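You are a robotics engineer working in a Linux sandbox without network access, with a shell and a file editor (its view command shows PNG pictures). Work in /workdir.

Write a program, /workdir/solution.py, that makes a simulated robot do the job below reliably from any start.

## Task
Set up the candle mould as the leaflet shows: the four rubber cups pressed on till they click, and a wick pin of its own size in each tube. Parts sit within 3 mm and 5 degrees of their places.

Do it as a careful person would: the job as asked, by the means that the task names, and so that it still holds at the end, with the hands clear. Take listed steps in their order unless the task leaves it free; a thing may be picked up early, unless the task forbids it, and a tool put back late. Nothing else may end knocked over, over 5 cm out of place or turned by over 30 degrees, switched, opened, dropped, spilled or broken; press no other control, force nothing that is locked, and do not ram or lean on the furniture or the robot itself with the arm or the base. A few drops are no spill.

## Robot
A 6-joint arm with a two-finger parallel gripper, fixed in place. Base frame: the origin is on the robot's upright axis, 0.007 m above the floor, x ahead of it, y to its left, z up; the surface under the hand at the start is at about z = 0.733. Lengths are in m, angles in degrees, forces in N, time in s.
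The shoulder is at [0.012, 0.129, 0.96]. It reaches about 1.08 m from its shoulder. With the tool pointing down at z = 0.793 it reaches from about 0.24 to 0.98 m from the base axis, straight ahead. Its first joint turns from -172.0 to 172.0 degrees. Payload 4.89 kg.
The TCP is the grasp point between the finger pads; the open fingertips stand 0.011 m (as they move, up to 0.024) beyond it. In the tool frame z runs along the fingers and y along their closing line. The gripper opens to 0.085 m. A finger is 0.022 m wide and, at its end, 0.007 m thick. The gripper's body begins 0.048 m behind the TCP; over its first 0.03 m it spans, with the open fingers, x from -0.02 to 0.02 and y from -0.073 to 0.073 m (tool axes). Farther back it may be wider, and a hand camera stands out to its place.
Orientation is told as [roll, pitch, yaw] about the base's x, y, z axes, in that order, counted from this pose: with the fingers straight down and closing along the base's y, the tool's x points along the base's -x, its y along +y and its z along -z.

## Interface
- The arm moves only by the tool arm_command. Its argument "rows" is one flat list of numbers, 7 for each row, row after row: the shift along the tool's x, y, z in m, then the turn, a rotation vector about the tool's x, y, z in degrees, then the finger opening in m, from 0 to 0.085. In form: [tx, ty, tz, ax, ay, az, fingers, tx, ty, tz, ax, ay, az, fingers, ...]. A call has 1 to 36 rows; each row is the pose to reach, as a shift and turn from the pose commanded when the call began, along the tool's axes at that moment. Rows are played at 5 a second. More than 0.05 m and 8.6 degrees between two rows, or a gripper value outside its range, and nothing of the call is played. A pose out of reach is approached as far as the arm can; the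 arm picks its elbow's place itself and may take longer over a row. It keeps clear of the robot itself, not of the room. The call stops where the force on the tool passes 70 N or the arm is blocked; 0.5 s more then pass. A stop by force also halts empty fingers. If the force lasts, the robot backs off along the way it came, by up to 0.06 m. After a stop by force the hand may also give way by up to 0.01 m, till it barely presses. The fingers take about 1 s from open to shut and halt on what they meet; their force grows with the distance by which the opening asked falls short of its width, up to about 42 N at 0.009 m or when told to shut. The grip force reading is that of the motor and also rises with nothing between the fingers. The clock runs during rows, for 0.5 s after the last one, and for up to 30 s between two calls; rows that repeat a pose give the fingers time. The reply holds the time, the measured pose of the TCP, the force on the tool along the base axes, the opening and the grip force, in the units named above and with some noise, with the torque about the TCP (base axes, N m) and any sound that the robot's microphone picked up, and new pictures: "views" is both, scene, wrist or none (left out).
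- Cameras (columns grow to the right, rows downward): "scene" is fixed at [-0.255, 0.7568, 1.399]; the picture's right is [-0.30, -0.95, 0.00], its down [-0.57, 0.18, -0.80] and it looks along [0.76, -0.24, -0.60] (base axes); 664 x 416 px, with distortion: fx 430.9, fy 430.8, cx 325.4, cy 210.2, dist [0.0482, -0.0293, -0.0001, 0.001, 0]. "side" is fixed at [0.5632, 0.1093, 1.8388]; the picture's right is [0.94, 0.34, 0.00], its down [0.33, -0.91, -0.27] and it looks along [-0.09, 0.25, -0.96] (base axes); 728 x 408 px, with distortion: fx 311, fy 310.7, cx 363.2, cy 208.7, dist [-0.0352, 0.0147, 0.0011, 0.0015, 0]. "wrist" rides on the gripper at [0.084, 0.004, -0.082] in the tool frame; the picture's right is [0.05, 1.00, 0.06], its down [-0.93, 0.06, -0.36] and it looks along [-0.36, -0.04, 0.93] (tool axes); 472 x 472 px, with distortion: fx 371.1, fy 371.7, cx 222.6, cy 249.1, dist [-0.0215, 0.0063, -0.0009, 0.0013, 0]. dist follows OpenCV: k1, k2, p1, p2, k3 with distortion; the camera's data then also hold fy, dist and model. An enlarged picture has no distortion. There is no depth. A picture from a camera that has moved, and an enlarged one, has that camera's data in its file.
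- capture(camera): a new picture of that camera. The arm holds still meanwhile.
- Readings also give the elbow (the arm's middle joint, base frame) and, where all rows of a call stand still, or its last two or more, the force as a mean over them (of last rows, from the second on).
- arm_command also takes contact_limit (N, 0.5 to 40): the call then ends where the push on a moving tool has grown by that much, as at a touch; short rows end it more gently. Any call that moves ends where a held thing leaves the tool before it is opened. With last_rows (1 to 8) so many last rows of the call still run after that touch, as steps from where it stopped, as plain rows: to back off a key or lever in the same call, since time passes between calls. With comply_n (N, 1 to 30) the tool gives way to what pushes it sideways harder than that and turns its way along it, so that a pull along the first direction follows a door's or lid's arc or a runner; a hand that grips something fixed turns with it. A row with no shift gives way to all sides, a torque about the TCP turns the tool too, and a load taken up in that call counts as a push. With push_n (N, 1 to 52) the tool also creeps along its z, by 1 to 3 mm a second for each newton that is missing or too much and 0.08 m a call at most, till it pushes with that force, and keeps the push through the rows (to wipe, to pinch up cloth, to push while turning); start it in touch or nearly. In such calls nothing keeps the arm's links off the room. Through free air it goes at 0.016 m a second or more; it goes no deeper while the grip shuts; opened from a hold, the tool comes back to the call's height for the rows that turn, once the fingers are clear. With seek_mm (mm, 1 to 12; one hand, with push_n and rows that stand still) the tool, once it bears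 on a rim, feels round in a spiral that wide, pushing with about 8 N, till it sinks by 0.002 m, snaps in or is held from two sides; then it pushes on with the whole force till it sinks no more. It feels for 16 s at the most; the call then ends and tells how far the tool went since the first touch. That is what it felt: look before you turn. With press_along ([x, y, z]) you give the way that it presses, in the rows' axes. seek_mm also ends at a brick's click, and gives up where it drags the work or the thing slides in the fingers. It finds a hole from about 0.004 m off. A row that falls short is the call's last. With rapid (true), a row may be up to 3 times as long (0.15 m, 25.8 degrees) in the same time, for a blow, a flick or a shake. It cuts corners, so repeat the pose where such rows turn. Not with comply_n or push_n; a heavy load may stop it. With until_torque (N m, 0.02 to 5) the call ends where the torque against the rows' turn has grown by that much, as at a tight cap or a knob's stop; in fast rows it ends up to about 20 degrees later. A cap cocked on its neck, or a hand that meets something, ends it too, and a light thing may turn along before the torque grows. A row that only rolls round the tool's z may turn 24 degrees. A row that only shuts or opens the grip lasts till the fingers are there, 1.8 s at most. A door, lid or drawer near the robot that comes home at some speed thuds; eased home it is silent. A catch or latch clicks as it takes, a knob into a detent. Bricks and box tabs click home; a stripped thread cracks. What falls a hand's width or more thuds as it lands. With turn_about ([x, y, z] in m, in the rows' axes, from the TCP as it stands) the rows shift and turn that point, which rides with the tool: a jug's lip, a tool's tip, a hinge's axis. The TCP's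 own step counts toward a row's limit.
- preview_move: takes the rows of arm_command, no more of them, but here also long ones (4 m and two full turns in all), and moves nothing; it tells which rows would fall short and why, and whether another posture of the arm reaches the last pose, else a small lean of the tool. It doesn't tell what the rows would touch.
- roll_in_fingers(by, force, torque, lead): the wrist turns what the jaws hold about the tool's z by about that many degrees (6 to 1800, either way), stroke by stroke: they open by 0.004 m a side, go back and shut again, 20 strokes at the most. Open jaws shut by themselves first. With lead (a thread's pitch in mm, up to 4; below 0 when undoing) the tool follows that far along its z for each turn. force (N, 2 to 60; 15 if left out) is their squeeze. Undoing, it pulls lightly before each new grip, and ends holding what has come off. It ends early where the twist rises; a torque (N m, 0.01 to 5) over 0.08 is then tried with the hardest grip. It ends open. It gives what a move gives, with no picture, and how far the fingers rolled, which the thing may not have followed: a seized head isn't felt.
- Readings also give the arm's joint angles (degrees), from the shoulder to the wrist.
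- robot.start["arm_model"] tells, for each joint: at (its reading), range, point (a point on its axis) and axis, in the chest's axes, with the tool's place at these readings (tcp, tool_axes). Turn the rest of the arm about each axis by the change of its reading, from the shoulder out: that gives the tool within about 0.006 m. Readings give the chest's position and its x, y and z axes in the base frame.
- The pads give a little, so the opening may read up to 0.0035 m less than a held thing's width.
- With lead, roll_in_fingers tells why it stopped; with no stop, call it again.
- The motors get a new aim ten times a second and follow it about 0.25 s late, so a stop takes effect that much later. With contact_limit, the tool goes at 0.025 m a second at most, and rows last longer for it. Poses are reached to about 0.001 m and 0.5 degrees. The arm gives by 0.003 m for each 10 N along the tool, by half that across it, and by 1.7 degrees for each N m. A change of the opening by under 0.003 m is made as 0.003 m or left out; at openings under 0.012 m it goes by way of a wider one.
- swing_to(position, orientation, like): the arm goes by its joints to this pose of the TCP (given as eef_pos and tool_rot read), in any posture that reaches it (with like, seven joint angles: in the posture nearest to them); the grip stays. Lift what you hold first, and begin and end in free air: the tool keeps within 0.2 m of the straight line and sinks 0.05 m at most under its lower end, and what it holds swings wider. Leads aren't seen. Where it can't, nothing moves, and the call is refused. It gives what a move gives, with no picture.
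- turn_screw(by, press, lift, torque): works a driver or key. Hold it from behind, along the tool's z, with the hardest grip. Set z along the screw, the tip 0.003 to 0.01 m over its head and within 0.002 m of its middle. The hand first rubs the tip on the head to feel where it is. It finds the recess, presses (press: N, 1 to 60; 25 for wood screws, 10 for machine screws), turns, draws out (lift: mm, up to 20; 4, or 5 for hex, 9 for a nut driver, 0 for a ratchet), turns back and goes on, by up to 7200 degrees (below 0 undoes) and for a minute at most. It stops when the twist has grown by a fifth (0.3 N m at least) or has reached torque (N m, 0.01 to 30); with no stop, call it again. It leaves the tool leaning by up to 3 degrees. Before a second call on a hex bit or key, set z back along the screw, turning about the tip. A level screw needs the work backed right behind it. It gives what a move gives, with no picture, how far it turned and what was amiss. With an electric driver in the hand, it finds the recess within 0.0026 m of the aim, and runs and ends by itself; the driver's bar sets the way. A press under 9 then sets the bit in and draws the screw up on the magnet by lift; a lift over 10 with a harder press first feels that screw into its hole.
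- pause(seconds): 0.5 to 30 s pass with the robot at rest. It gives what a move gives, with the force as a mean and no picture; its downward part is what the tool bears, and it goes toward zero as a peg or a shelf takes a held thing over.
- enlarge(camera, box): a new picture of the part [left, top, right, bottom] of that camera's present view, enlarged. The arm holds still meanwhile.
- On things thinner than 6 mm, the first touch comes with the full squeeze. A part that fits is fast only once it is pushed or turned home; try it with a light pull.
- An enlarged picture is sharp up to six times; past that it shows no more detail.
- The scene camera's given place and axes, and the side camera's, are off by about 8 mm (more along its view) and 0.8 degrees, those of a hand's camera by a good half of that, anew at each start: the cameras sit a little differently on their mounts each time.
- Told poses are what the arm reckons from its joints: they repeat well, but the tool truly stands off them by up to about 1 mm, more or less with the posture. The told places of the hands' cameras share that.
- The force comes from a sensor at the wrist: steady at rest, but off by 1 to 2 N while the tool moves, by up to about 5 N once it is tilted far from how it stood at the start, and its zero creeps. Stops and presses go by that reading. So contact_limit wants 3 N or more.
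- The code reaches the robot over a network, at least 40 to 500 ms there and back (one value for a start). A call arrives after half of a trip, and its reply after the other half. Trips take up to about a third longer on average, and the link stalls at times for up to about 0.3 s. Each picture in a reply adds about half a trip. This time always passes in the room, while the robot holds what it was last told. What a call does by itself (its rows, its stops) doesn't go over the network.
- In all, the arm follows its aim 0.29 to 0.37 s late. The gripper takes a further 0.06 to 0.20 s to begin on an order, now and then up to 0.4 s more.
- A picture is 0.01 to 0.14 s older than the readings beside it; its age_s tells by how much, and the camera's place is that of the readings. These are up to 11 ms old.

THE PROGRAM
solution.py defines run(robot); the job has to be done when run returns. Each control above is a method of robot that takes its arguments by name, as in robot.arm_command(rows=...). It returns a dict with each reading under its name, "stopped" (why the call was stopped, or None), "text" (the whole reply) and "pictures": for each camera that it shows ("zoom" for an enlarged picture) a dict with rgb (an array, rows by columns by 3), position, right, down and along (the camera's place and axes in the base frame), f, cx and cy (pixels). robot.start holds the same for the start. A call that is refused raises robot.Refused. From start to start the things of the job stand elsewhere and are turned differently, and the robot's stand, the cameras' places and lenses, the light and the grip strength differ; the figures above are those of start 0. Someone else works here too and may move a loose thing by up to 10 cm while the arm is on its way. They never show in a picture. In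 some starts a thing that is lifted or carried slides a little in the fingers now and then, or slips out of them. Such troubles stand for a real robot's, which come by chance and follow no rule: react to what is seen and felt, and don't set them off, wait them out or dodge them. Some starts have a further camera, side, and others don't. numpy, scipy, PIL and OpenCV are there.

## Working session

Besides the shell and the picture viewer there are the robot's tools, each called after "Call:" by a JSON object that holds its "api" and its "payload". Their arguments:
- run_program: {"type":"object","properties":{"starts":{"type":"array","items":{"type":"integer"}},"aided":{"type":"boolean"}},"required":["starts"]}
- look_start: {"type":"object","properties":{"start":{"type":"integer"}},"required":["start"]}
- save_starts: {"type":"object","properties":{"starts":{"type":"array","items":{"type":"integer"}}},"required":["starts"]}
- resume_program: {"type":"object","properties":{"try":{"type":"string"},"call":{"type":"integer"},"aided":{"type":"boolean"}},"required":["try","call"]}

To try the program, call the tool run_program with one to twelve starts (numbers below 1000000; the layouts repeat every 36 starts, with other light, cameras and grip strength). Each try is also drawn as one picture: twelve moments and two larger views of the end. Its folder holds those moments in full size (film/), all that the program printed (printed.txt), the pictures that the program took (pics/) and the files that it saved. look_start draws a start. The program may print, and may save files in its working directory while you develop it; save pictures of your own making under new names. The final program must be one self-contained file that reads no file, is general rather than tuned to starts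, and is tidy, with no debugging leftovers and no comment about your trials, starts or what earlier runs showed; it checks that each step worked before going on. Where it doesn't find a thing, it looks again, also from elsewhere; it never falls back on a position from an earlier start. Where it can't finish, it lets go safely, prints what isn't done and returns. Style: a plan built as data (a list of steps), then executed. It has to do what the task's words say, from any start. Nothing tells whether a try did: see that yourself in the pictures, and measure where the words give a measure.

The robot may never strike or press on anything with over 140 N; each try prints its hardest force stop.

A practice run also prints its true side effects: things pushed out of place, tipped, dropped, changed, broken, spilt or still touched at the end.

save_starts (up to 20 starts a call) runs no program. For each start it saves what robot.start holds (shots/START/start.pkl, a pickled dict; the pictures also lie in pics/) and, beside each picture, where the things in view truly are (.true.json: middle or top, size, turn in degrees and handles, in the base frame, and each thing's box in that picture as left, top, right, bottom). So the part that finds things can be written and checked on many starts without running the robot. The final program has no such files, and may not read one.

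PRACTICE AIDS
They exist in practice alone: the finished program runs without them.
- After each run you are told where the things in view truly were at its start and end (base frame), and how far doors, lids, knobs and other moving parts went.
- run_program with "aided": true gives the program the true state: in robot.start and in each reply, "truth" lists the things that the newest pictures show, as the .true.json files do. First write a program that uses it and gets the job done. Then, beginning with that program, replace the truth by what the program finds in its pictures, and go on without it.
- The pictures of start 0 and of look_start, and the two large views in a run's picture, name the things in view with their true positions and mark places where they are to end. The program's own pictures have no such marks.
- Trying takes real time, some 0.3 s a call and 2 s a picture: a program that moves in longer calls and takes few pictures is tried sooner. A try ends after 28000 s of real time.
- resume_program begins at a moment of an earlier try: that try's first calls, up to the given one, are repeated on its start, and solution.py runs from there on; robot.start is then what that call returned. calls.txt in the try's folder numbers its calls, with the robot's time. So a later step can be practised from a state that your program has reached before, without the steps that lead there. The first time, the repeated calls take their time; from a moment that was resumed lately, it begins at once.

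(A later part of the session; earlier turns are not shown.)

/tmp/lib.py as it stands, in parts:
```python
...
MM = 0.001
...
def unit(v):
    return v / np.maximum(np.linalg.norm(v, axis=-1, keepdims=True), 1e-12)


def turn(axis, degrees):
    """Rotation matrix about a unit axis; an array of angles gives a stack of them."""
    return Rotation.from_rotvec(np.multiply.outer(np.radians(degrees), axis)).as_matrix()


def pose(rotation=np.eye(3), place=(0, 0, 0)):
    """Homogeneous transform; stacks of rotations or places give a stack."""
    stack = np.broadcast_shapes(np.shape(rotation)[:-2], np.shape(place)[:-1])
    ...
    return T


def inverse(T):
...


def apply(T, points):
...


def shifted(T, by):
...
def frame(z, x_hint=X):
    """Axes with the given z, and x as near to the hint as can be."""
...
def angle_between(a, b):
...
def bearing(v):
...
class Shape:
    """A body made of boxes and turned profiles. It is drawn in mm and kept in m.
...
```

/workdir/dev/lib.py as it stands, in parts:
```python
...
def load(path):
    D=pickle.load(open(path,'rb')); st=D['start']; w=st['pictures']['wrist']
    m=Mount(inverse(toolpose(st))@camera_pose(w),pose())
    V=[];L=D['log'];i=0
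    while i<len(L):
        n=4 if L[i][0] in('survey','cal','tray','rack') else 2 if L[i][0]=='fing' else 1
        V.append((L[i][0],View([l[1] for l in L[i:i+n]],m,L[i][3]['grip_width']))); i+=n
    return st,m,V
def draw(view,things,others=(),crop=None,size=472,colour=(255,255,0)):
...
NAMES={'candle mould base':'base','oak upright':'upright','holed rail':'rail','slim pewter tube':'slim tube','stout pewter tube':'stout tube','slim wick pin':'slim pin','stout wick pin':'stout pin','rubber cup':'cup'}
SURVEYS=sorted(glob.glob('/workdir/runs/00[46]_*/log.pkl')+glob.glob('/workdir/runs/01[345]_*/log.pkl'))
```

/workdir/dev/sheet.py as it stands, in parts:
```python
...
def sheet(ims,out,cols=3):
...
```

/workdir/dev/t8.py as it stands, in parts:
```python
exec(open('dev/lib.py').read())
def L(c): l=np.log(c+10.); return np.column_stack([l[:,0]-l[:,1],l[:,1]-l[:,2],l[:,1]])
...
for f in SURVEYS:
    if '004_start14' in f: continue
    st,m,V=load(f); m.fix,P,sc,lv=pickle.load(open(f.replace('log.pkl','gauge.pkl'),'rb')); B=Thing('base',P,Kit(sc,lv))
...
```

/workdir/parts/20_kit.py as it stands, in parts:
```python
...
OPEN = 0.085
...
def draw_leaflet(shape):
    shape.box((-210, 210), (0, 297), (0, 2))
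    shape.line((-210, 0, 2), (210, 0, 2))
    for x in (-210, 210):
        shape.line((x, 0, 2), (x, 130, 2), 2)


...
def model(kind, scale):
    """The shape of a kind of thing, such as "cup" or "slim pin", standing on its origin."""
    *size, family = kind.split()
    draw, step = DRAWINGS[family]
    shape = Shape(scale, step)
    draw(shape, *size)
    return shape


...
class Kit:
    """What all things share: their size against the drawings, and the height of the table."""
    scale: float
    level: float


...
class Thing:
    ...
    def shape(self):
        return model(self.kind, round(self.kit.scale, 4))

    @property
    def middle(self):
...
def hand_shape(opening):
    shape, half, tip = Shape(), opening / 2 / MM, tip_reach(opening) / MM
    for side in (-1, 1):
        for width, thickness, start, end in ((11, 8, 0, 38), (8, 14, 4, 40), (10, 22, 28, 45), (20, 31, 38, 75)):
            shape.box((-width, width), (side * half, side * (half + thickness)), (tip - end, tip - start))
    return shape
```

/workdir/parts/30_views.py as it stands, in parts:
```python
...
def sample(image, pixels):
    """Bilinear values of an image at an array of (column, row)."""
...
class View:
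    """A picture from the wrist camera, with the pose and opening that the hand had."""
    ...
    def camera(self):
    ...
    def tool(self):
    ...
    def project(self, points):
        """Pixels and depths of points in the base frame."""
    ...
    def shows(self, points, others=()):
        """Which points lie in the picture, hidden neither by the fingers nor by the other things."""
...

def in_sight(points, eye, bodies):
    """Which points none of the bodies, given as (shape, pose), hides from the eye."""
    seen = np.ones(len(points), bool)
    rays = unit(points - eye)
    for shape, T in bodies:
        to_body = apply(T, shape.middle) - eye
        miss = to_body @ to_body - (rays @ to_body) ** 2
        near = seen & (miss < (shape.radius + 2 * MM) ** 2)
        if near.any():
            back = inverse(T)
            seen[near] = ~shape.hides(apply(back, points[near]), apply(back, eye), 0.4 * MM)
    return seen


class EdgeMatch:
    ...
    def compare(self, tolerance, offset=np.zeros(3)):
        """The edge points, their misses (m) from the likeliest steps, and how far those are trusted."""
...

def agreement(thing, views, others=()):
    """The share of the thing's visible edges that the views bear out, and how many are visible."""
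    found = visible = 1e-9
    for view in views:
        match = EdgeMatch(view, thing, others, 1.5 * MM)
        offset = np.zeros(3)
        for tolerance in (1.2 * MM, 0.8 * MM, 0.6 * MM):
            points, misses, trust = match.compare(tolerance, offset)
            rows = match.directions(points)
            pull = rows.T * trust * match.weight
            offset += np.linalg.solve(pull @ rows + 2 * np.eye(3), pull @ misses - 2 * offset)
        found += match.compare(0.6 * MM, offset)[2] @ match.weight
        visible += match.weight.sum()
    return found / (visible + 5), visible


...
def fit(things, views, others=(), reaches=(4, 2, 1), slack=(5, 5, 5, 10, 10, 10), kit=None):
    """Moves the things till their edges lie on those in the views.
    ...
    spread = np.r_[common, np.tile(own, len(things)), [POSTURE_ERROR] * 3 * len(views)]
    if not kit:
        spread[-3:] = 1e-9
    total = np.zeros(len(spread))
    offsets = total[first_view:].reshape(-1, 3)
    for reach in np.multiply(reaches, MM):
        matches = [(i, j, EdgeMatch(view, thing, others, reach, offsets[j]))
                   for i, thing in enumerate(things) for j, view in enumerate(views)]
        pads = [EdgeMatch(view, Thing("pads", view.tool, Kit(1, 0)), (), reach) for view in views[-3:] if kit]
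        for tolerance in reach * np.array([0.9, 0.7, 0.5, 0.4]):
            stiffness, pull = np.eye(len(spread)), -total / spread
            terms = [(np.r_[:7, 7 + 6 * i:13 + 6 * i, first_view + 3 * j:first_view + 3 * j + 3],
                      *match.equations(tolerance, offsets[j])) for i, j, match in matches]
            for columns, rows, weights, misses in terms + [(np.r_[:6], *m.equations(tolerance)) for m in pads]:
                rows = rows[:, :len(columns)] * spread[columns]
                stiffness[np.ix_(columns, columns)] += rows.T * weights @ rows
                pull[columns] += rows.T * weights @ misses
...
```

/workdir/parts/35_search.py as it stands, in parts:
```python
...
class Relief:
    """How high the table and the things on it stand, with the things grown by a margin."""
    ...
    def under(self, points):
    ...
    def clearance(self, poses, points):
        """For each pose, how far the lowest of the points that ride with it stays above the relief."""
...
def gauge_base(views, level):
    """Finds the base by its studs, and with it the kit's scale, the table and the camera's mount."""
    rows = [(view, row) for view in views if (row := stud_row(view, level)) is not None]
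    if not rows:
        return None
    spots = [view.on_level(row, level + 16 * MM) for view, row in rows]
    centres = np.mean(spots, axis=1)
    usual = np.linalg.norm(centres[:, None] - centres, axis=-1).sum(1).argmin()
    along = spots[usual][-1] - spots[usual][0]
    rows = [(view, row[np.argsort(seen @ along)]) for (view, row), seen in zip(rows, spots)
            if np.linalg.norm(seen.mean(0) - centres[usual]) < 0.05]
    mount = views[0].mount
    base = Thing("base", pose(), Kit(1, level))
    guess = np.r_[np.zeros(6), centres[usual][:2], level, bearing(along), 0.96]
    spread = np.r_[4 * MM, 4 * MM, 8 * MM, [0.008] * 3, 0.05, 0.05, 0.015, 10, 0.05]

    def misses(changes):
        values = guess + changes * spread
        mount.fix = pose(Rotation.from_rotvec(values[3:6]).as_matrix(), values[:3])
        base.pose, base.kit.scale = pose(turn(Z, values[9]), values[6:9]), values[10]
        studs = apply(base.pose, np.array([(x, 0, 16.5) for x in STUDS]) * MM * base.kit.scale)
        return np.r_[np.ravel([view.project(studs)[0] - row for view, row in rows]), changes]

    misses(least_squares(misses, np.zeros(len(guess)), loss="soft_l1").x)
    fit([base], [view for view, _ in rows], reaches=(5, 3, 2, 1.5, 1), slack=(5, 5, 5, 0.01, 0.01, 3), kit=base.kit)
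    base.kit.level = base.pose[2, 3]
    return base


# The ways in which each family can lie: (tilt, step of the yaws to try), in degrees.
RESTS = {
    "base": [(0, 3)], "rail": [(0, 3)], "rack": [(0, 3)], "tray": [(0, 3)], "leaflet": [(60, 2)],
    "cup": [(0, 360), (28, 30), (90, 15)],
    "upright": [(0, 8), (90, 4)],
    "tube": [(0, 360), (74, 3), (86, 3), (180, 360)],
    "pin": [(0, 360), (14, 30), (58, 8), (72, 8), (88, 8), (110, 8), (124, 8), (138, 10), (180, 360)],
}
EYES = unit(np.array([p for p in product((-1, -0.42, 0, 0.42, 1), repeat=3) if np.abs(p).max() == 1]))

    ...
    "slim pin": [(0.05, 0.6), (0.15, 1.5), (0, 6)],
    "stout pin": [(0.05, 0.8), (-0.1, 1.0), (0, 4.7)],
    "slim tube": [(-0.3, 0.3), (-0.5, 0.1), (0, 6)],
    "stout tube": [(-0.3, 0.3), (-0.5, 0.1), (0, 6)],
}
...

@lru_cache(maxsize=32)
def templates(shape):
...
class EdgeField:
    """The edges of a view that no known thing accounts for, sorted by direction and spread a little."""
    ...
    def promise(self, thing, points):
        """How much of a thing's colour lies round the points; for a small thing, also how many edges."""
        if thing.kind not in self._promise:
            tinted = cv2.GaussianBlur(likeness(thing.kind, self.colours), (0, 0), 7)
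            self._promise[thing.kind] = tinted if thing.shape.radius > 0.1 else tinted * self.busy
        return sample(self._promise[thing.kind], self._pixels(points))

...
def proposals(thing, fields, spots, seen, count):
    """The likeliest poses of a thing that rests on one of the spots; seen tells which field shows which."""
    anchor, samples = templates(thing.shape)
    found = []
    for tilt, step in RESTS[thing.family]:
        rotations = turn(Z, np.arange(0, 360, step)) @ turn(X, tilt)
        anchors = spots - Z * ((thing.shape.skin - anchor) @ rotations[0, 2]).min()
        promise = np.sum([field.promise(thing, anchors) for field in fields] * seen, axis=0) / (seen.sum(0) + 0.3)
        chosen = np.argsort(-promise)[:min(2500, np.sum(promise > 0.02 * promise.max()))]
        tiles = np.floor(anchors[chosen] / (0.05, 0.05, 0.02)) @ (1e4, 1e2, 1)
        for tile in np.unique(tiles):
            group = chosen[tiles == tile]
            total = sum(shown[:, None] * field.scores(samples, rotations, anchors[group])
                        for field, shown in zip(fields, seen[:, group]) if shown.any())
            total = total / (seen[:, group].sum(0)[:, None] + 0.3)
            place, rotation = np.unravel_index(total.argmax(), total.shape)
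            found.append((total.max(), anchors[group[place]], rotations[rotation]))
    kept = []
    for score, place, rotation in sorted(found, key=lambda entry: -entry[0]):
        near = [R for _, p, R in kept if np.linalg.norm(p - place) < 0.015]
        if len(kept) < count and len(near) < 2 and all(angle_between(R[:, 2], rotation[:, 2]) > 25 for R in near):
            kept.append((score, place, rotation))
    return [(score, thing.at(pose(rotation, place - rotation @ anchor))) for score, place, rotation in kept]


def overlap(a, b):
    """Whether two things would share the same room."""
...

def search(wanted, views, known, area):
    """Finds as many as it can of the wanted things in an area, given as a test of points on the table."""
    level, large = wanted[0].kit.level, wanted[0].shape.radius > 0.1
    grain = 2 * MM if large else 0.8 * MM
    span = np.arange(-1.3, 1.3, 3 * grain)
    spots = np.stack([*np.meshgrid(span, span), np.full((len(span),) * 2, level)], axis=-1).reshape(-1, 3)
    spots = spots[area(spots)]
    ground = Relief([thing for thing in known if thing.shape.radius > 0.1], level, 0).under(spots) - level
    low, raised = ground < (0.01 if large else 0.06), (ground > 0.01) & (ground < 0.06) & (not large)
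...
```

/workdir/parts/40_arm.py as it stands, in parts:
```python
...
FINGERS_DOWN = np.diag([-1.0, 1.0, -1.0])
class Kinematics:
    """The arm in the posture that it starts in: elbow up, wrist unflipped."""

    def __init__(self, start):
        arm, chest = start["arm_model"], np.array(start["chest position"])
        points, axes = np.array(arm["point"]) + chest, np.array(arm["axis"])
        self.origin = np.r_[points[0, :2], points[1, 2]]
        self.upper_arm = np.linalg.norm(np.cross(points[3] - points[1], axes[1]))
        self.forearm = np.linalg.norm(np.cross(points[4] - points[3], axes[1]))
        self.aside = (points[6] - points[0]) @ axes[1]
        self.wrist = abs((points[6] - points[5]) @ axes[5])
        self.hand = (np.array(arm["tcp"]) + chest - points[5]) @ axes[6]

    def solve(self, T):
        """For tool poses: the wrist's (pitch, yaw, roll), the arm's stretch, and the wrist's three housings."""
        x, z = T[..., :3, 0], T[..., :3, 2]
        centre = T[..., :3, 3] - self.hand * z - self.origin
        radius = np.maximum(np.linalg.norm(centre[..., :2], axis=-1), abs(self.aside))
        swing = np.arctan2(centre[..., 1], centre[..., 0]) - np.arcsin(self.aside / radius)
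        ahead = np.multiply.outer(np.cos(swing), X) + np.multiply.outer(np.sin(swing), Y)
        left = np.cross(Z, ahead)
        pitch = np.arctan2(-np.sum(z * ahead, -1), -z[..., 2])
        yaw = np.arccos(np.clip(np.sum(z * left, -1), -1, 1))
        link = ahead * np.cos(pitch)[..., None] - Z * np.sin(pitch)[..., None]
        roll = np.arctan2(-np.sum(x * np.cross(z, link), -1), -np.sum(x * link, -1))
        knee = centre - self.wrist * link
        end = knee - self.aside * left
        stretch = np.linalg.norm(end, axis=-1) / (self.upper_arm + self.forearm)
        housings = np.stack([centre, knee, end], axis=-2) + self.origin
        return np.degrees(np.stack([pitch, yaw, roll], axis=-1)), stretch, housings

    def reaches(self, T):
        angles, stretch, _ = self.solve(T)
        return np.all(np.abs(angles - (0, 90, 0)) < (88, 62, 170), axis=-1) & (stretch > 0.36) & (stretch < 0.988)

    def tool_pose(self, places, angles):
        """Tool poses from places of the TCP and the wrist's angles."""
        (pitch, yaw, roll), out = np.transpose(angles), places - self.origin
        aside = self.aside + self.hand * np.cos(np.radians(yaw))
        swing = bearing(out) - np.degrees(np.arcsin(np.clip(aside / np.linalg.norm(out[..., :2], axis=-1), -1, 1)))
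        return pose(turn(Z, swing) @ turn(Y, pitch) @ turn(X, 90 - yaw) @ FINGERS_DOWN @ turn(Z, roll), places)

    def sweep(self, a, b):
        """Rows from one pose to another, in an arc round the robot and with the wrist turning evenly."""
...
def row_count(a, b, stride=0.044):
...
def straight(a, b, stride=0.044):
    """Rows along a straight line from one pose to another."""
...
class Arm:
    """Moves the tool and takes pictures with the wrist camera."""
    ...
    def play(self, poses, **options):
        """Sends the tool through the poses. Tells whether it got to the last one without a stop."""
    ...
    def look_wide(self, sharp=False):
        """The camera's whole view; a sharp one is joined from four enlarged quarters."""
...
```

```bash
cd /workdir && python - <<'EOF'
p='/workdir/parts/20_kit.py'; s=open(p).read()
s=s.replace('''    """What all things share: their size against the drawings, and the height of the table."""
    scale: float
    level: float
''','''    """What all things share: their size against the drawings, the table's height and the look of grey."""
    scale: float
    level: float
    grey: np.ndarray = None
''').replace('''        return model(self.kind, round(self.kit.scale, 4))
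''','''        return model(self.kind, 1 if self.kind in ("leaflet", "pads") else round(self.kit.scale, 4))

    @property
    def large(self):
        return self.shape.radius > 0.1
''').replace('''    shape.box((-210, 210), (0, 297), (0, 2))
''','''    shape.box((-210, 210), (-13, 297), (0, 2))
''')
s=s.replace('''(tip - end, tip - start))
    return shape
''','''(tip - end, tip - start))
    shape.box((-20, 20), (-half, half), (tip - 60, tip - 52))
    return shape


@lru_cache(maxsize=None)
def hand_body():
    """Points on the gripper's body and on its camera, in the tool frame."""
    shape = Shape(scale=3)
    for box in (((-38, 38), (-73, 73), (-80, -48)), ((-56, 40), (-43, 43), (-190, -72)),
                ((30, 105), (-28, 28), (-125, -76))):
        shape.box(*np.divide(box, 3))
    return shape.skin
''')
open(p,'w').write(s)

p='/workdir/parts/30_views.py'; s=open(p).read()
s=s.replace('Thing("pads", view.tool, Kit(1, 0))','Thing("pads", view.tool, kit)')
s=s.replace("def in_sight(points, eye, bodies):","def in_sight(points, eye, bodies, margin=0.4 * MM):").replace("apply(back, eye), 0.4 * MM)","apply(back, eye), margin)")
s=s.replace('''def agreement(thing, views, others=()):
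    """The share of the thing's visible edges that the views bear out, and how many are visible."""''','''def agreement(thing, views, others=(), rivals=()):
    """The share of the thing's visible edges that the views bear out, and how many are visible.

    Edges that lie on the image of a rival don't count for it.
    """''').replace('''        found += match.compare(0.6 * MM, offset)[2] @ match.weight
''','''        points, _, trust = match.compare(0.6 * MM, offset)
        eye = view.camera[:3, 3]
        own = in_sight(2 * points - eye, eye, [(rival.shape, rival.pose) for rival in rivals], 2 * MM)
        found += trust * own @ match.weight
''')
open(p,'w').write(s)

p='/workdir/parts/35_search.py'; s=open(p).read()
s=s.replace('''    base.kit.level = base.pose[2, 3]
    return base
''','''    base.kit.level = base.pose[2, 3]
    base.kit.grey = np.median(np.log(colours_on(base, [view for view, _ in rows]) + 10), axis=0)
    return base


def colours_on(thing, views, others=()):
    skin = thing.skin[::len(thing.skin) // 300 + 1]
    colours = [sample(view.rgb, view.project(skin[view.shows(skin, others)])[0]) for view in views]
    return np.vstack(colours + [np.zeros((1, 3))]).astype(np.float32)
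''')
a=s.index("# The ways in which each family"); b=s.index("@lru_cache(maxsize=32)")
s=s[:a]+'''# The ways in which each family can lie: tilt and step of the yaws to try (degrees), and height of its props (mm).
RESTS = {
    "base": [(0, 3, 0)], "rack": [(0, 3, 0)], "tray": [(0, 3, 0)], "leaflet": [(60, 2, 0)],
    "rail": [(0, 3, 4), (0, 3, 15)],
    "cup": [(0, 360, 0), (28, 30, 0), (90, 15, 0)],
    "upright": [(0, 8, 0), (90, 4, 0)],
    "tube": [(0, 360, 0), (74, 3, 0), (86, 3, 0), (91, 3, 6), (180, 360, 0)],
    "pin": [(0, 360, 0), (0, 360, -7), (14, 30, 0), *((tilt, 8, 0) for tilt in (58, 72, 88, 110, 124, 138)),
            (180, 360, 0)],
}
EYES = unit(np.array([p for p in product((-1, -0.42, 0, 0.42, 1), repeat=3) if np.abs(p).max() == 1]))

# The colours of the kinds, against the base's grey: bounds on the logs of red/green, green/blue and green.
OAK = [(0.15, 0.45), (0.18, 0.55), (-0.5, 1.0)]
PEWTER = [(-0.3, 0.15), (-0.12, 0.12), (-3, 3)]
TINTS = {
    "base": [(-0.08, 0.08), (-0.08, 0.08), (-1.2, 0.25)],
    "leaflet": [(-0.1, 0.1), (-0.1, 0.1), (0.5, 3)],
    "tray": [(-0.08, 0.08), (-0.05, 0.1), (0, 1.0)],
    "rack": [(0.42, 1.2), (-0.15, 0.4), (-1.0, 0.7)],
    "cup": [(0.42, 1.3), (-0.15, 0.45), (-1.2, 0.9)],
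    "slim pin": [(0.08, 0.42), (0.2, 0.55), (-0.3, 1.2)],
    "stout pin": [(0.08, 0.48), (0.08, 0.33), (-1.0, 0.5)],
    "rail": OAK, "upright": OAK, "slim tube": PEWTER, "stout tube": PEWTER,
}


def likeness(thing, colours):
    """How well colours suit a thing, from 0 to 1."""
    red, green, blue = np.moveaxis(np.log(colours + 10) - thing.kit.grey, -1, 0)
    beyond = sum((value - np.clip(value, *bounds)) ** 2
                 for value, bounds in zip((red - green, green - blue, green), TINTS[thing.kind]))
    return 1 / (1 + beyond / 0.07 ** 2)


'''+s[b:]
s=s.replace("likeness(thing.kind, self.colours)","likeness(thing, self.colours)").replace("tinted if thing.shape.radius > 0.1 else","tinted if thing.large else")
s=s.replace("for tilt, step in RESTS","for tilt, step, props in RESTS").replace("anchors = spots - Z * ((thing.shape.skin - anchor) @ rotations[0, 2]).min()","anchors = spots + Z * (props * MM - ((thing.shape.skin - anchor) @ rotations[0, 2]).min())")
s=s.replace('''            place, rotation = np.unravel''','''            if thing.kind in FACING_THE_ROBOT:
                total = total * (angle_between(rotations[:, :2, 1], anchors[group[0], :2]) < 75)
            place, rotation = np.unravel''').replace("EYES = unit(",'FACING_THE_ROBOT = ("leaflet", "tray")\nEYES = unit(')
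a=s.index("def search(")
s=s[:a]+'''def supports(area, known, grain, raised):
    """Points of an area that a thing may rest on: the table, the flat plates, and if raised also higher tops."""
    level = known[0].kit.level
    span = np.arange(-1.3, 1.3, 3 * grain)
    spots = np.stack([*np.meshgrid(span, span), np.full((len(span),) * 2, level)], axis=-1).reshape(-1, 3)
    spots = spots[area(spots)]
    if not raised:
        return spots
    plates = [thing for thing in known if thing.large and thing.middle[2] < level + 0.04]
    ground = Relief(plates, level, 0).under(spots) - level
    return np.vstack([spots + np.outer(np.minimum(ground, 8 * MM), Z), (spots + np.outer(ground, Z))[ground > 0.01]])


def search(wanted, views, known, area):
    """Finds as many as it can of the wanted things in an area, given as a test of points on the table."""
    large = wanted[0].large
    grain = 2 * MM if large else 0.8 * MM
    spots = supports(area, known, grain, not large)
    _, few, which = np.unique(np.round(spots / 0.01) @ (1e6, 1e3, 1), return_index=True, return_inverse=True)
    screens = [thing for thing in known if thing.kind == "leaflet"]
    seen = np.array([view.shows(spots[few] + 0.01 * Z, screens)[which] for view in views])
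    if not seen.any():
        return []
    fields = [EdgeField(view, known, grain, spots[shown].mean(0)) for view, shown in zip(views, seen) if shown.any()]
    spots, seen = spots[seen.any(0)], seen[seen.any(1)][:, seen.any(0)]

    def merit(guess, showing, prior):
        share, visible = agreement(guess, showing, known + found, found)
        guess.note = (*guess.note[:2], share, visible)
        return prior * (share - 0.25) * visible ** 0.25

    found, queue = [], []
    for thing in {thing.kind: thing for thing in wanted}.values():
        count = sum(other.kind == thing.kind for other in wanted)
        for score, guess in proposals(thing, fields, spots, seen, 3 + 3 * count):
            showing = [view for view in views if view.shows(guess.skin[::50], screens).mean() > 0.2]
            if showing:
                fit([guess], showing, known, reaches=(8, 4, 2) if large else (4, 2.5, 1.5),
                    slack=(8, 8, 3 if guess.kind == "rail" else 0.2, 0.3, 0.3, 4) if large else (3, 3, 3, 6, 6, 6))
                tint = likeness(guess, colours_on(guess, showing, known)).mean()
                guess.note = (score, tint)
                entry = guess, showing, score * min(1, tint / 0.7) ** 2
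                queue.append((merit(*entry), entry))
    DEBUG.append(list(queue))
    while queue and len(found) < len(wanted):
        queue.sort(key=lambda item: item[0])
        stale, entry = queue.pop()
        guess = entry[0]
        lacking = sum(t.kind == guess.kind for t in wanted) > sum(t.kind == guess.kind for t in found)
        if stale > LEAST_MERIT and lacking and not any(overlap(guess, t) for t in found + known if not t.large):
            guess.merit = fresh = merit(*entry)
            if fresh > 0.97 * stale:
                found.append(guess)
            else:
                queue.append((fresh, entry))
    return found


LEAST_MERIT = 0.08
DEBUG = []


'''
open(p,'w').write(s)

p='/workdir/parts/40_arm.py'; s=open(p).read()
s=s.replace('''        housings = np.stack([centre, knee, end], axis=-2) + self.origin
''','''        elbow = end / 2 + np.cross(unit(end), left) * (self.upper_arm * np.sqrt(1 - np.minimum(stretch, 1) ** 2))[..., None]
        housings = np.stack([centre, knee, *(end + share * (elbow - end) for share in (0, 0.25, 0.5))], axis=-2)
''').replace("stretch, housings\n","stretch, housings + self.origin\n").replace("and the wrist's three housings","and points along its far end")
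s=s.replace("& (stretch > 0.36) & (stretch < 0.988)","& (stretch > 0.36) & (stretch < self.FULL)").replace('''wrist unflipped."""
''','''wrist unflipped."""

    FULL = 0.994
''')
s=s.replace('''    def tool_pose(self''','''    def drawn_in(self, poses):
        """The poses, each moved toward the robot as far as it takes to come within reach."""
        for _ in range(60):
            excess = np.maximum(self.solve(poses)[1] - self.FULL, 0)
            if not excess.any():
                break
            inward = unit((self.origin - poses[..., :3, 3]) * (1, 1, 0))
            poses = shifted(poses, inward * (0.8 * excess + 0.2 * MM * (excess > 0))[..., None])
        return poses

    def tool_pose(self''')
open(p,'w').write(s)
EOF
cat > parts/50_room.py <<'EOF'
# ---------------------------------------------------------------- room to move

class Room:
    """The free space over the table, for a hand that is to stay well away from some things."""

    def __init__(self, things, kinematics):
        self.things, self.kinematics, self.level = things, kinematics, things[0].kit.level
        self.near = Relief(things, self.level, 0.012, cell=0.003)
        self.far = Relief(things, self.level, 0.065, cell=0.01)

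    def body_gap(self, poses):
        """How far the gripper's body, the camera, the wrist and the forearm stay above everything."""
        housings = self.kinematics.solve(poses)[2]
        arm = (housings[..., 2] - 0.07 - self.far.under(housings)).min(-1)
        return np.minimum(arm, self.near.clearance(poses, hand_body()))

    def gap(self, poses, openings, load=np.zeros((0, 3))):
        points = np.vstack([*(hand_shape(round(opening, 3)).skin[::3] for opening in openings), load[::2]])
        return np.minimum(self.body_gap(poses), self.near.clearance(poses, points))

    def route(self, start, goal, openings, load):
        """Rows that rise, cross over as low as is safe, and come straight down to the goal."""
        routes = []
        for height in min(start[2, 3], goal[2, 3]) + np.arange(0, 0.32, 0.02):
            a, b = (shifted(T, Z * max(0, height - T[2, 3])) for T in (start, goal))
            legs = straight(start, a, 0.03), self.kinematics.sweep(a, b), straight(b, goal, 0.03)
            wanted = np.concatenate([[start], *legs])
            marks = self.kinematics.drawn_in(wanted)
            off_plumb = np.min([np.linalg.norm(marks[:, :2] - T[:2], axis=(1, 2)) for T in (start, goal)], axis=0) > 0.003
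            between = [straight(p, q, 0.015) for p, q, test in zip(marks, marks[1:], off_plumb[:-1] | off_plumb[1:]) if test]
            gap = self.gap(np.concatenate(between), openings, load).min() if between else 1
            routes.append((min(gap, 0.015), -height, marks))
            if gap > 0.015:
                break
        marks = max(routes, key=lambda route: route[:2])[2]
        return [T for p, q in zip([start, *marks[1:]], marks[1:]) if row_count(p, q) > 1e-6 for T in straight(p, q, 0.048)]

    def vantage(self, arm, points, distance, earlier=(), ignore=None):
        """A tool pose from which the points are well in sight, and from another side than in earlier views."""
        target = (points.min(0) + points.max(0)) / 2
        sides = np.vstack([Z, *(turn(Z, np.arange(0, 360, 30)) @ turn(Y, tilt) @ Z for tilt in (15, 28, 42, 55))])
        bodies = [(thing.shape, thing.pose) for thing in self.things if thing is not ignore]
        probes = points[::len(points) // 40 + 1]
        costs = np.array([3 - 3 * in_sight(probes, target + distance * side, bodies).mean() for side in sides])
        costs += (angle_between(sides, Z) / 50) ** 2
        for view in earlier:
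            costs += 3 * np.exp(-(angle_between(sides, view.camera[:3, 3] - target) / 28) ** 2)
        above_fingers = turn(Z, np.arange(0, 360, 20)) @ turn(X, -6)
        axes = np.array([frame(-side) for side in sides])[:, None] @ above_fingers
        ranges = distance * np.array([1, 1.25, 1.6, 2.1])
        cameras = pose(axes, (target + np.multiply.outer(ranges, sides))[:, :, None])
        poses = cameras @ inverse(arm.mount.true)
        angles, stretch, _ = self.kinematics.solve(poses)
        costs = costs[:, None] + 2.5 * np.log(ranges)[:, None, None] + 20 * np.maximum(stretch - 0.96, 0)
        costs += np.sum(np.abs(angles - self.kinematics.solve(arm.tool)[0]), axis=-1) / 400
        for view in earlier:
            costs += 0.6 * np.exp(-((angles[..., 2] - self.kinematics.solve(view.tool)[0][2]) / 50) ** 2)
        usable = self.kinematics.reaches(poses)
        poses = poses[usable][np.argsort(costs[usable])]
        for batch in np.array_split(poses, len(poses) // 60 + 1):
            clear = batch[self.gap(batch, [OPEN]) > 0.02]
            if len(clear):
                return clear[0]
        return None


EOF
cat > dev/collect.py <<'EOF'
import sys,pickle,time
def run(robot):
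    sys.stdout=open('out.txt','w',buffering=1); np.set_printoptions(suppress=True)
    A=Arm(robot); K=A.kinematics; V=[]
    def shot(name):
        v=A.look_wide(True); V.append((name,v)); return v
    p=robot.start['pictures']['scene']; P=np.array(p['position']); a=np.array(p['along']); aim=bearing(P+a*(0.733-P[2])/a[2])
    st=aim+np.arange(-45,46,15)*(1 if bearing(A.tool[:3,3])<aim else -1)
    try:
        for b in st:
            T=pose(turn(Z,b))@pose(turn(Y,-10)@FINGERS_DOWN@turn(Z,90),(0.73,0,0.733+0.48))
            up=shifted(A.tool,Z*(T[2,3]-A.tool[2,3]))
            assert A.play([*straight(A.tool,up),*K.sweep(up,T),T]),A.reading['text']; shot('survey')
        S=[v for n,v in V]; B=gauge_base(S,0.733); kit=B.kit; known=[B]
        def area(r0,r1,w): return lambda p:(np.abs(np.hypot(p[:,0],p[:,1])-(r0+r1)/2)<(r1-r0)/2)&(np.abs(bearing(p)-bearing(B.middle))<w)
        known+=search([Thing('leaflet',pose(),kit)],S,known,area(.95,1.3,35)); print([(t.kind,t.note) for t in known[1:]])
        def go(T): assert A.play([*Room(known,K).route(A.tool,T,[OPEN],np.zeros((0,3))),T]),A.reading['text']
        C=[]
        for k in range(3):
            go(Room(known,K).vantage(A,B.skin,0.34,C,B)); C.append(shot('cal')); print(K.solve(A.tool)[:2],A.tool[2,3]-kit.level)
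        B=gauge_base(S+C,0.733); kit=B.kit; known[0]=B
        for k in('rack','rail'):
            F=search([Thing(k,pose(),kit)],S,known,area(.58,1.08,45)); known+=F; C=[]
            for i in range(2 if k=='rack' else 0):
                go(Room(known,K).vantage(A,F[0].skin,0.42,C,F[0])); C.append(shot(k))
    finally:
        pickle.dump(dict(views=[(n,{k:x for k,x in v.__dict__.items() if k not in('mount','_tones')}) for n,v in V],start=robot.start),open('log.pkl','wb'))
EOF
python - <<'EOF'
p='/workdir/dev/lib.py'; s=open(p).read()
s=s.replace("    V=[];L=D['log'];i=0\n","""    if 'views' in D:
        V=[]
        for n,d in D['views']:
            v=View.__new__(View); v.__dict__.update(d,mount=m,_tones={}); V.append((n,v))
        return st,m,V
    V=[];L=D['log'];i=0
""")
open(p,'w').write(s)
EOF
cat > dev/t7.py <<'EOF'
exec(open('dev/lib.py').read())
sel=[f for f in SURVEYS if f.split('/')[3].split('start')[1] in sys.argv[1].split(',') or sys.argv[1] in('a','b') and SURVEYS.index(f)%2==(sys.argv[1]=='b')]
def fmt(t): return '%s(%.2f %.2f %.2f %.0f)'%(t.kind,*t.note)
for f in sel:
    if '004_start14' in f: continue
    st,m,V=load(f); t0=time.time(); views=[v for n,v in V if n=='survey']
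    B=gauge_base([v for n,v in V if n!='rack'],0.733); kit=B.kit; known=[B]; DEBUG.clear()
    def area(r0,r1,w): return lambda p:(np.abs(np.hypot(p[:,0],p[:,1])-(r0+r1)/2)<(r1-r0)/2)&(np.abs(bearing(p)-bearing(B.middle))<w)
    known+=search([Thing('leaflet',pose(),kit)],views,known,area(.95,1.3,35))
    for k in('rail','rack','tray'): known+=search([Thing(k,pose(),kit)],views,known,area(.58,1.08,45))
    t1=time.time(); n0=len(known)
    if len(sys.argv)>2: views=[v for n,v in V if n in('survey','rack')]
    kinds=['cup']*4+['upright','slim tube','stout tube','slim pin','stout pin']*2
    known+=search([Thing(k,pose(),kit) for k in kinds],views,known,area(.48,1.18,52))
    name=f.split('/')[3].split('start')[1]; TR=st['truth']
    def match(t):
        c=[(np.linalg.norm(t.middle-o['centre'])*1000,abs(angle_between(t.axis,Z)-o['tilt'])) for o in TR if NAMES[o['name']]==t.kind]
        return min(c) if c else (999,0)
    good=lambda t:match(t)[0]<9 and match(t)[1]<22
    G=[t for t in known[n0:] if good(t)]; w=min(G,key=lambda t:t.merit)
    print(name,'%.0f+%.0fs'%(t1-t0,time.time()-t1),'base %.1f'%match(B)[0],' '.join('%s %.2f'%(t.kind[:4],t.merit) for t in known[1:n0]),'leafyaw %.0f'%(bearing(known[1].pose[:3,1])-bearing(known[1].middle)),'| good',len(G),'err %.1f %.0f'%tuple(np.max([match(t) for t in G],axis=0)),'weakest %.2f'%w.merit,fmt(w),
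      'false',*['%.2f '%mm+fmt(e[0]) for mm,e in sorted(DEBUG[-1],key=lambda e:-e[0]) if min(np.linalg.norm(e[0].middle-o['centre']) for o in TR)>.06][:1])
    for t in known[n0:]:
        if not good(t): print('    BAD',fmt(t),'%.2f'%t.merit,t.middle.round(3),round(angle_between(t.axis,Z)),np.round(match(t)))
    for o in TR[1:]:
        if not any(t.kind==NAMES[o['name']] and good(t) and np.linalg.norm(t.middle-o['centre'])<.009 for t in known): print('    MISSED',o['name'],o['centre'],o['tilt'],[('%.2f'%mm,fmt(e[0]),round(angle_between(e[0].axis,Z))) for mm,e in DEBUG[-1] if e[0].kind==NAMES[o['name']] and np.linalg.norm(e[0].middle-o['centre'])<.02])
    pickle.dump((m.fix,kit.scale,kit.level,kit.grey,[(t.kind,t.pose) for t in known]),open(f.replace('log.pkl','things.pkl'),'wb'))
EOF
python dev/t7.py 44,46,38; cat parts/*.py dev/collect.py > solution.py
```

```text
38 8+11s base 1.2 leaf 0.76 rail 2.00 rack 1.85 tray 0.43 leafyaw 0 | good 14 err 2.9 3 weakest 0.17 slim tube(0.35 0.62 0.37 579) false 0.23 cup(0.32 0.65 0.51 104)
44 8+13s base 1.0 leaf 0.68 rail 2.10 rack 1.76 tray 0.64 leafyaw -3 | good 14 err 3.4 10 weakest 0.48 upright(0.27 0.96 0.69 276) false 0.19 stout pin(0.28 0.96 0.42 238)
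46 7+11s base 1.0 leaf 0.88 rail 1.67 rack 1.50 tray 0.80 leafyaw -23 | good 14 err 5.0 17 weakest 0.12 slim pin(0.33 0.77 0.33 417) false 0.17 cup(0.30 0.68 0.43 94)
```

Call:
{"api": "run_program", "payload": {"starts": [50,51], "aided": true}}

```text
start 50: the program ran to its end; ended at 44 s after 60 calls; force stops 0; side effects: none; picture: runs/013_start50/film.png
truly, at the start (base frame, m): candle mould base middle [0.688, -0.002, 0.746], turned 3.0 degrees; oak upright middle [0.624, 0.416, 0.793], turned 91.0 degrees; oak upright middle [0.627, 0.277, 0.793], turned 91.0 degrees; holed rail middle [0.703, 0.348, 0.752], turned -89.0 degrees; slim pewter tube middle [0.522, -0.19, 0.743], turned 173.0 degrees; slim wick pin middle [0.625, -0.167, 0.75], turned -165.0 degrees; stout pewter tube middle [0.73, -0.48, 0.786], turned 109.0 degrees; stout wick pin middle [0.631, -0.343, 0.754], turned 10.0 degrees; stout pewter tube middle [0.517, -0.424, 0.786], turned -96.0 degrees; stout wick pin middle [0.759, -0.375, 0.742], turned 152.0 degrees; slim pewter tube middle [0.488, -0.245, 0.743], turned -161.0 degrees; slim wick pin middle [0.665, -0.118, 0.742], turned 92.0 degrees; rubber cup middle [0.723, 0.545, 0.738], turned -144.0 degrees; rubber cup middle [0.524, 0.397, 0.746], turned -77.0 degrees; rubber cup middle [0.59, 0.367, 0.746], turned 17.0 degrees; rubber cup middle [0.543, 0.249, 0.746], turned -47.0 degrees
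truly, at the end (base frame, m): candle mould base middle [0.688, -0.002, 0.746], turned 3.0 degrees; oak upright middle [0.624, 0.416, 0.793], turned 91.0 degrees; oak upright middle [0.627, 0.277, 0.793], turned 91.0 degrees; holed rail middle [0.703, 0.348, 0.752], turned -89.0 degrees; slim pewter tube middle [0.522, -0.19, 0.743], turned 173.0 degrees; slim wick pin middle [0.625, -0.167, 0.75], turned -165.0 degrees; stout pewter tube middle [0.73, -0.48, 0.786], turned 109.0 degrees; stout wick pin middle [0.631, -0.343, 0.754], turned 10.0 degrees; stout pewter tube middle [0.517, -0.424, 0.786], turned -96.0 degrees; stout wick pin middle [0.759, -0.375, 0.742], turned 152.0 degrees; slim pewter tube middle [0.488, -0.245, 0.743], turned -161.0 degrees; slim wick pin middle [0.665, -0.118, 0.742], turned 92.0 degrees; rubber cup middle [0.723, 0.545, 0.738], turned -144.0 degrees; rubber cup middle [0.524, 0.397, 0.746], turned -77.0 degrees; rubber cup middle [0.59, 0.367, 0.746], turned 17.0 degrees; rubber cup middle [0.543, 0.249, 0.746], turned -47.0 degrees

start 51: the program ran to its end; ended at 53 s after 60 calls; force stops 0; side effects: none; picture: runs/013_start51/film.png
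truly, at the start (base frame, m): candle mould base middle [0.564, 0.493, 0.756], turned -157.0 degrees; oak upright middle [0.251, 0.831, 0.801], turned 128.0 degrees; oak upright middle [0.335, 0.726, 0.801], turned 128.0 degrees; holed rail middle [0.352, 0.825, 0.761], turned -52.0 degrees; slim pewter tube middle [0.507, 0.321, 0.752], turned 153.0 degrees; slim wick pin middle [0.562, 0.253, 0.755], turned -82.0 degrees; stout pewter tube middle [0.698, 0.254, 0.802], turned 103.0 degrees; stout wick pin middle [0.622, 0.186, 0.752], turned -14.0 degrees; stout pewter tube middle [0.794, 0.189, 0.794], turned -149.0 degrees; stout wick pin middle [0.876, 0.264, 0.752], turned 28.0 degrees; slim pewter tube middle [0.599, 0.153, 0.752], turned -8.0 degrees; slim wick pin middle [0.618, 0.453, 0.755], turned -76.0 degrees; rubber cup middle [0.169, 0.709, 0.748], turned -55.0 degrees; rubber cup middle [0.399, 0.653, 0.748], turned -141.0 degrees; rubber cup middle [0.228, 0.754, 0.756], turned 8.0 degrees; rubber cup middle [0.381, 0.697, 0.756], turned 8.0 degrees
truly, at the end (base frame, m): candle mould base middle [0.564, 0.493, 0.756], turned -157.0 degrees; oak upright middle [0.251, 0.831, 0.801], turned 128.0 degrees; oak upright middle [0.335, 0.726, 0.801], turned 128.0 degrees; holed rail middle [0.352, 0.825, 0.761], turned -52.0 degrees; slim pewter tube middle [0.507, 0.321, 0.752], turned 153.0 degrees; slim wick pin middle [0.562, 0.253, 0.755], turned -82.0 degrees; stout pewter tube middle [0.698, 0.254, 0.802], turned 103.0 degrees; stout wick pin middle [0.622, 0.186, 0.752], turned -14.0 degrees; stout pewter tube middle [0.794, 0.189, 0.794], turned -149.0 degrees; stout wick pin middle [0.876, 0.264, 0.752], turned 28.0 degrees; slim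 pewter tube middle [0.599, 0.153, 0.752], turned -8.0 degrees; slim wick pin middle [0.618, 0.453, 0.755], turned -76.0 degrees; rubber cup middle [0.169, 0.709, 0.748], turned -55.0 degrees; rubber cup middle [0.399, 0.653, 0.748], turned -141.0 degrees; rubber cup middle [0.228, 0.754, 0.756], turned 8.0 degrees; rubber cup middle [0.381, 0.697, 0.756], turned 8.0 degrees
```

```bash
cd /workdir; cat runs/013_*/out.txt; python dev/t7.py 50,51
```

```text
[('leaflet', (np.float64(0.5928872053872054), np.float32(0.7790523), np.float64(0.8197430917875379), np.float64(386.5166255964111)))]
(array([ 4.3736867 , 66.53700679, 85.25128845]), np.float64(0.6667099740301821)) 0.2528013528149927
(array([ 19.71016263,  74.370845  , 163.90976084]), np.float64(0.899331472001872)) 0.21640135281499273
(array([20.16919887, 49.58532049, -4.22329936]), np.float64(0.5361652035235683)) 0.1905013528149927
[('leaflet', (np.float64(0.6324915824915824), np.float32(0.6623728), np.float64(0.6558018724400385), np.float64(378.97802451514565)))]
(array([ 1.44615167, 65.13358952, 93.69795913]), np.float64(0.7373517629479712)) 0.25498921694943355
(array([-0.32559493, 57.69028339,  2.29308193]), np.float64(0.5479447435276763)) 0.20568921694943354
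(array([  13.96441643,   79.14641169, -116.95907829]), np.float64(0.9046650316365915)) 0.21658921694943356
50 7+12s base 0.7 leaf 1.47 rail 1.95 rack 1.49 tray 0.47 leafyaw -16 | good 13 err 1.4 2 weakest 0.64 stout pin(0.47 0.57 0.68 530) false 0.24 cup(0.30 0.79 0.49 141)
    BAD slim tube(0.27 0.95 0.50 90) 0.21 [1.031 0.474 0.748] 69 [837.  18.]
    MISSED slim pewter tube [0.488, -0.245, 0.743] 86 [('0.23', 'slim tube(0.27 0.95 0.44 274)', 74)]
51 8+12s base 0.8 leaf 1.58 rail 1.70 rack 1.74 tray 0.61 leafyaw -4 | good 12 err 5.5 2 weakest 0.35 slim tube(0.37 0.99 0.45 513) false 0.30 stout pin(0.34 0.99 0.47 241)
    BAD cup(0.39 0.70 0.44 326) 0.31 [0.382 0.697 0.758] 27 [ 2. 27.]
    BAD upright(0.27 0.81 0.43 335) 0.20 [0.283 1.145 0.748] 90 [320.  90.]
    MISSED oak upright [0.335, 0.726, 0.801] 0 []
    MISSED rubber cup [0.381, 0.697, 0.756] 0 [('0.31', 'cup(0.39 0.70 0.44 326)', 27), ('0.12', 'cup(0.32 0.57 0.38 334)', 34)]
```

```bash
cd /workdir && cat >> dev/lib.py <<'EOF'
def scene(s):
    f=[f for f in SURVEYS if f.split('/')[3].split('start')[1]==str(s)][-1]; st,m,V=load(f)
    m.fix,sc,lv,grey,T=pickle.load(open(f.replace('log.pkl','things.pkl'),'rb')); kit=Kit(sc,lv,grey)
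    return st,V,[Thing(k,P,kit) for k,P in T]
EOF
cat > dev/t9.py <<'EOF'
exec(open('dev/lib.py').read())
ims=[]
for s,c in eval(sys.argv[1]):
    st,V,T=scene(s); c=np.array(c)
    vs=sorted([v for n,v in V if n in('survey','rack')],key=lambda v:np.linalg.norm(v.camera[:2,3]-c[:2])+1-v.shows(c[None])[0])[:3]
    ims.append([cv2.resize(cv2.getRectSubPix(draw(v,T,T,size=906),(170,170),tuple(v.project(c)[0])),(250,250),interpolation=cv2.INTER_CUBIC) for v in vs])
sheet(sum(ims,[]),'v/x.png',6)
EOF
python dev/t9.py "[(50,[0.488, -0.245, 0.743]),(51,[0.335, 0.726, 0.801])]"
```

```text
(no output)
```

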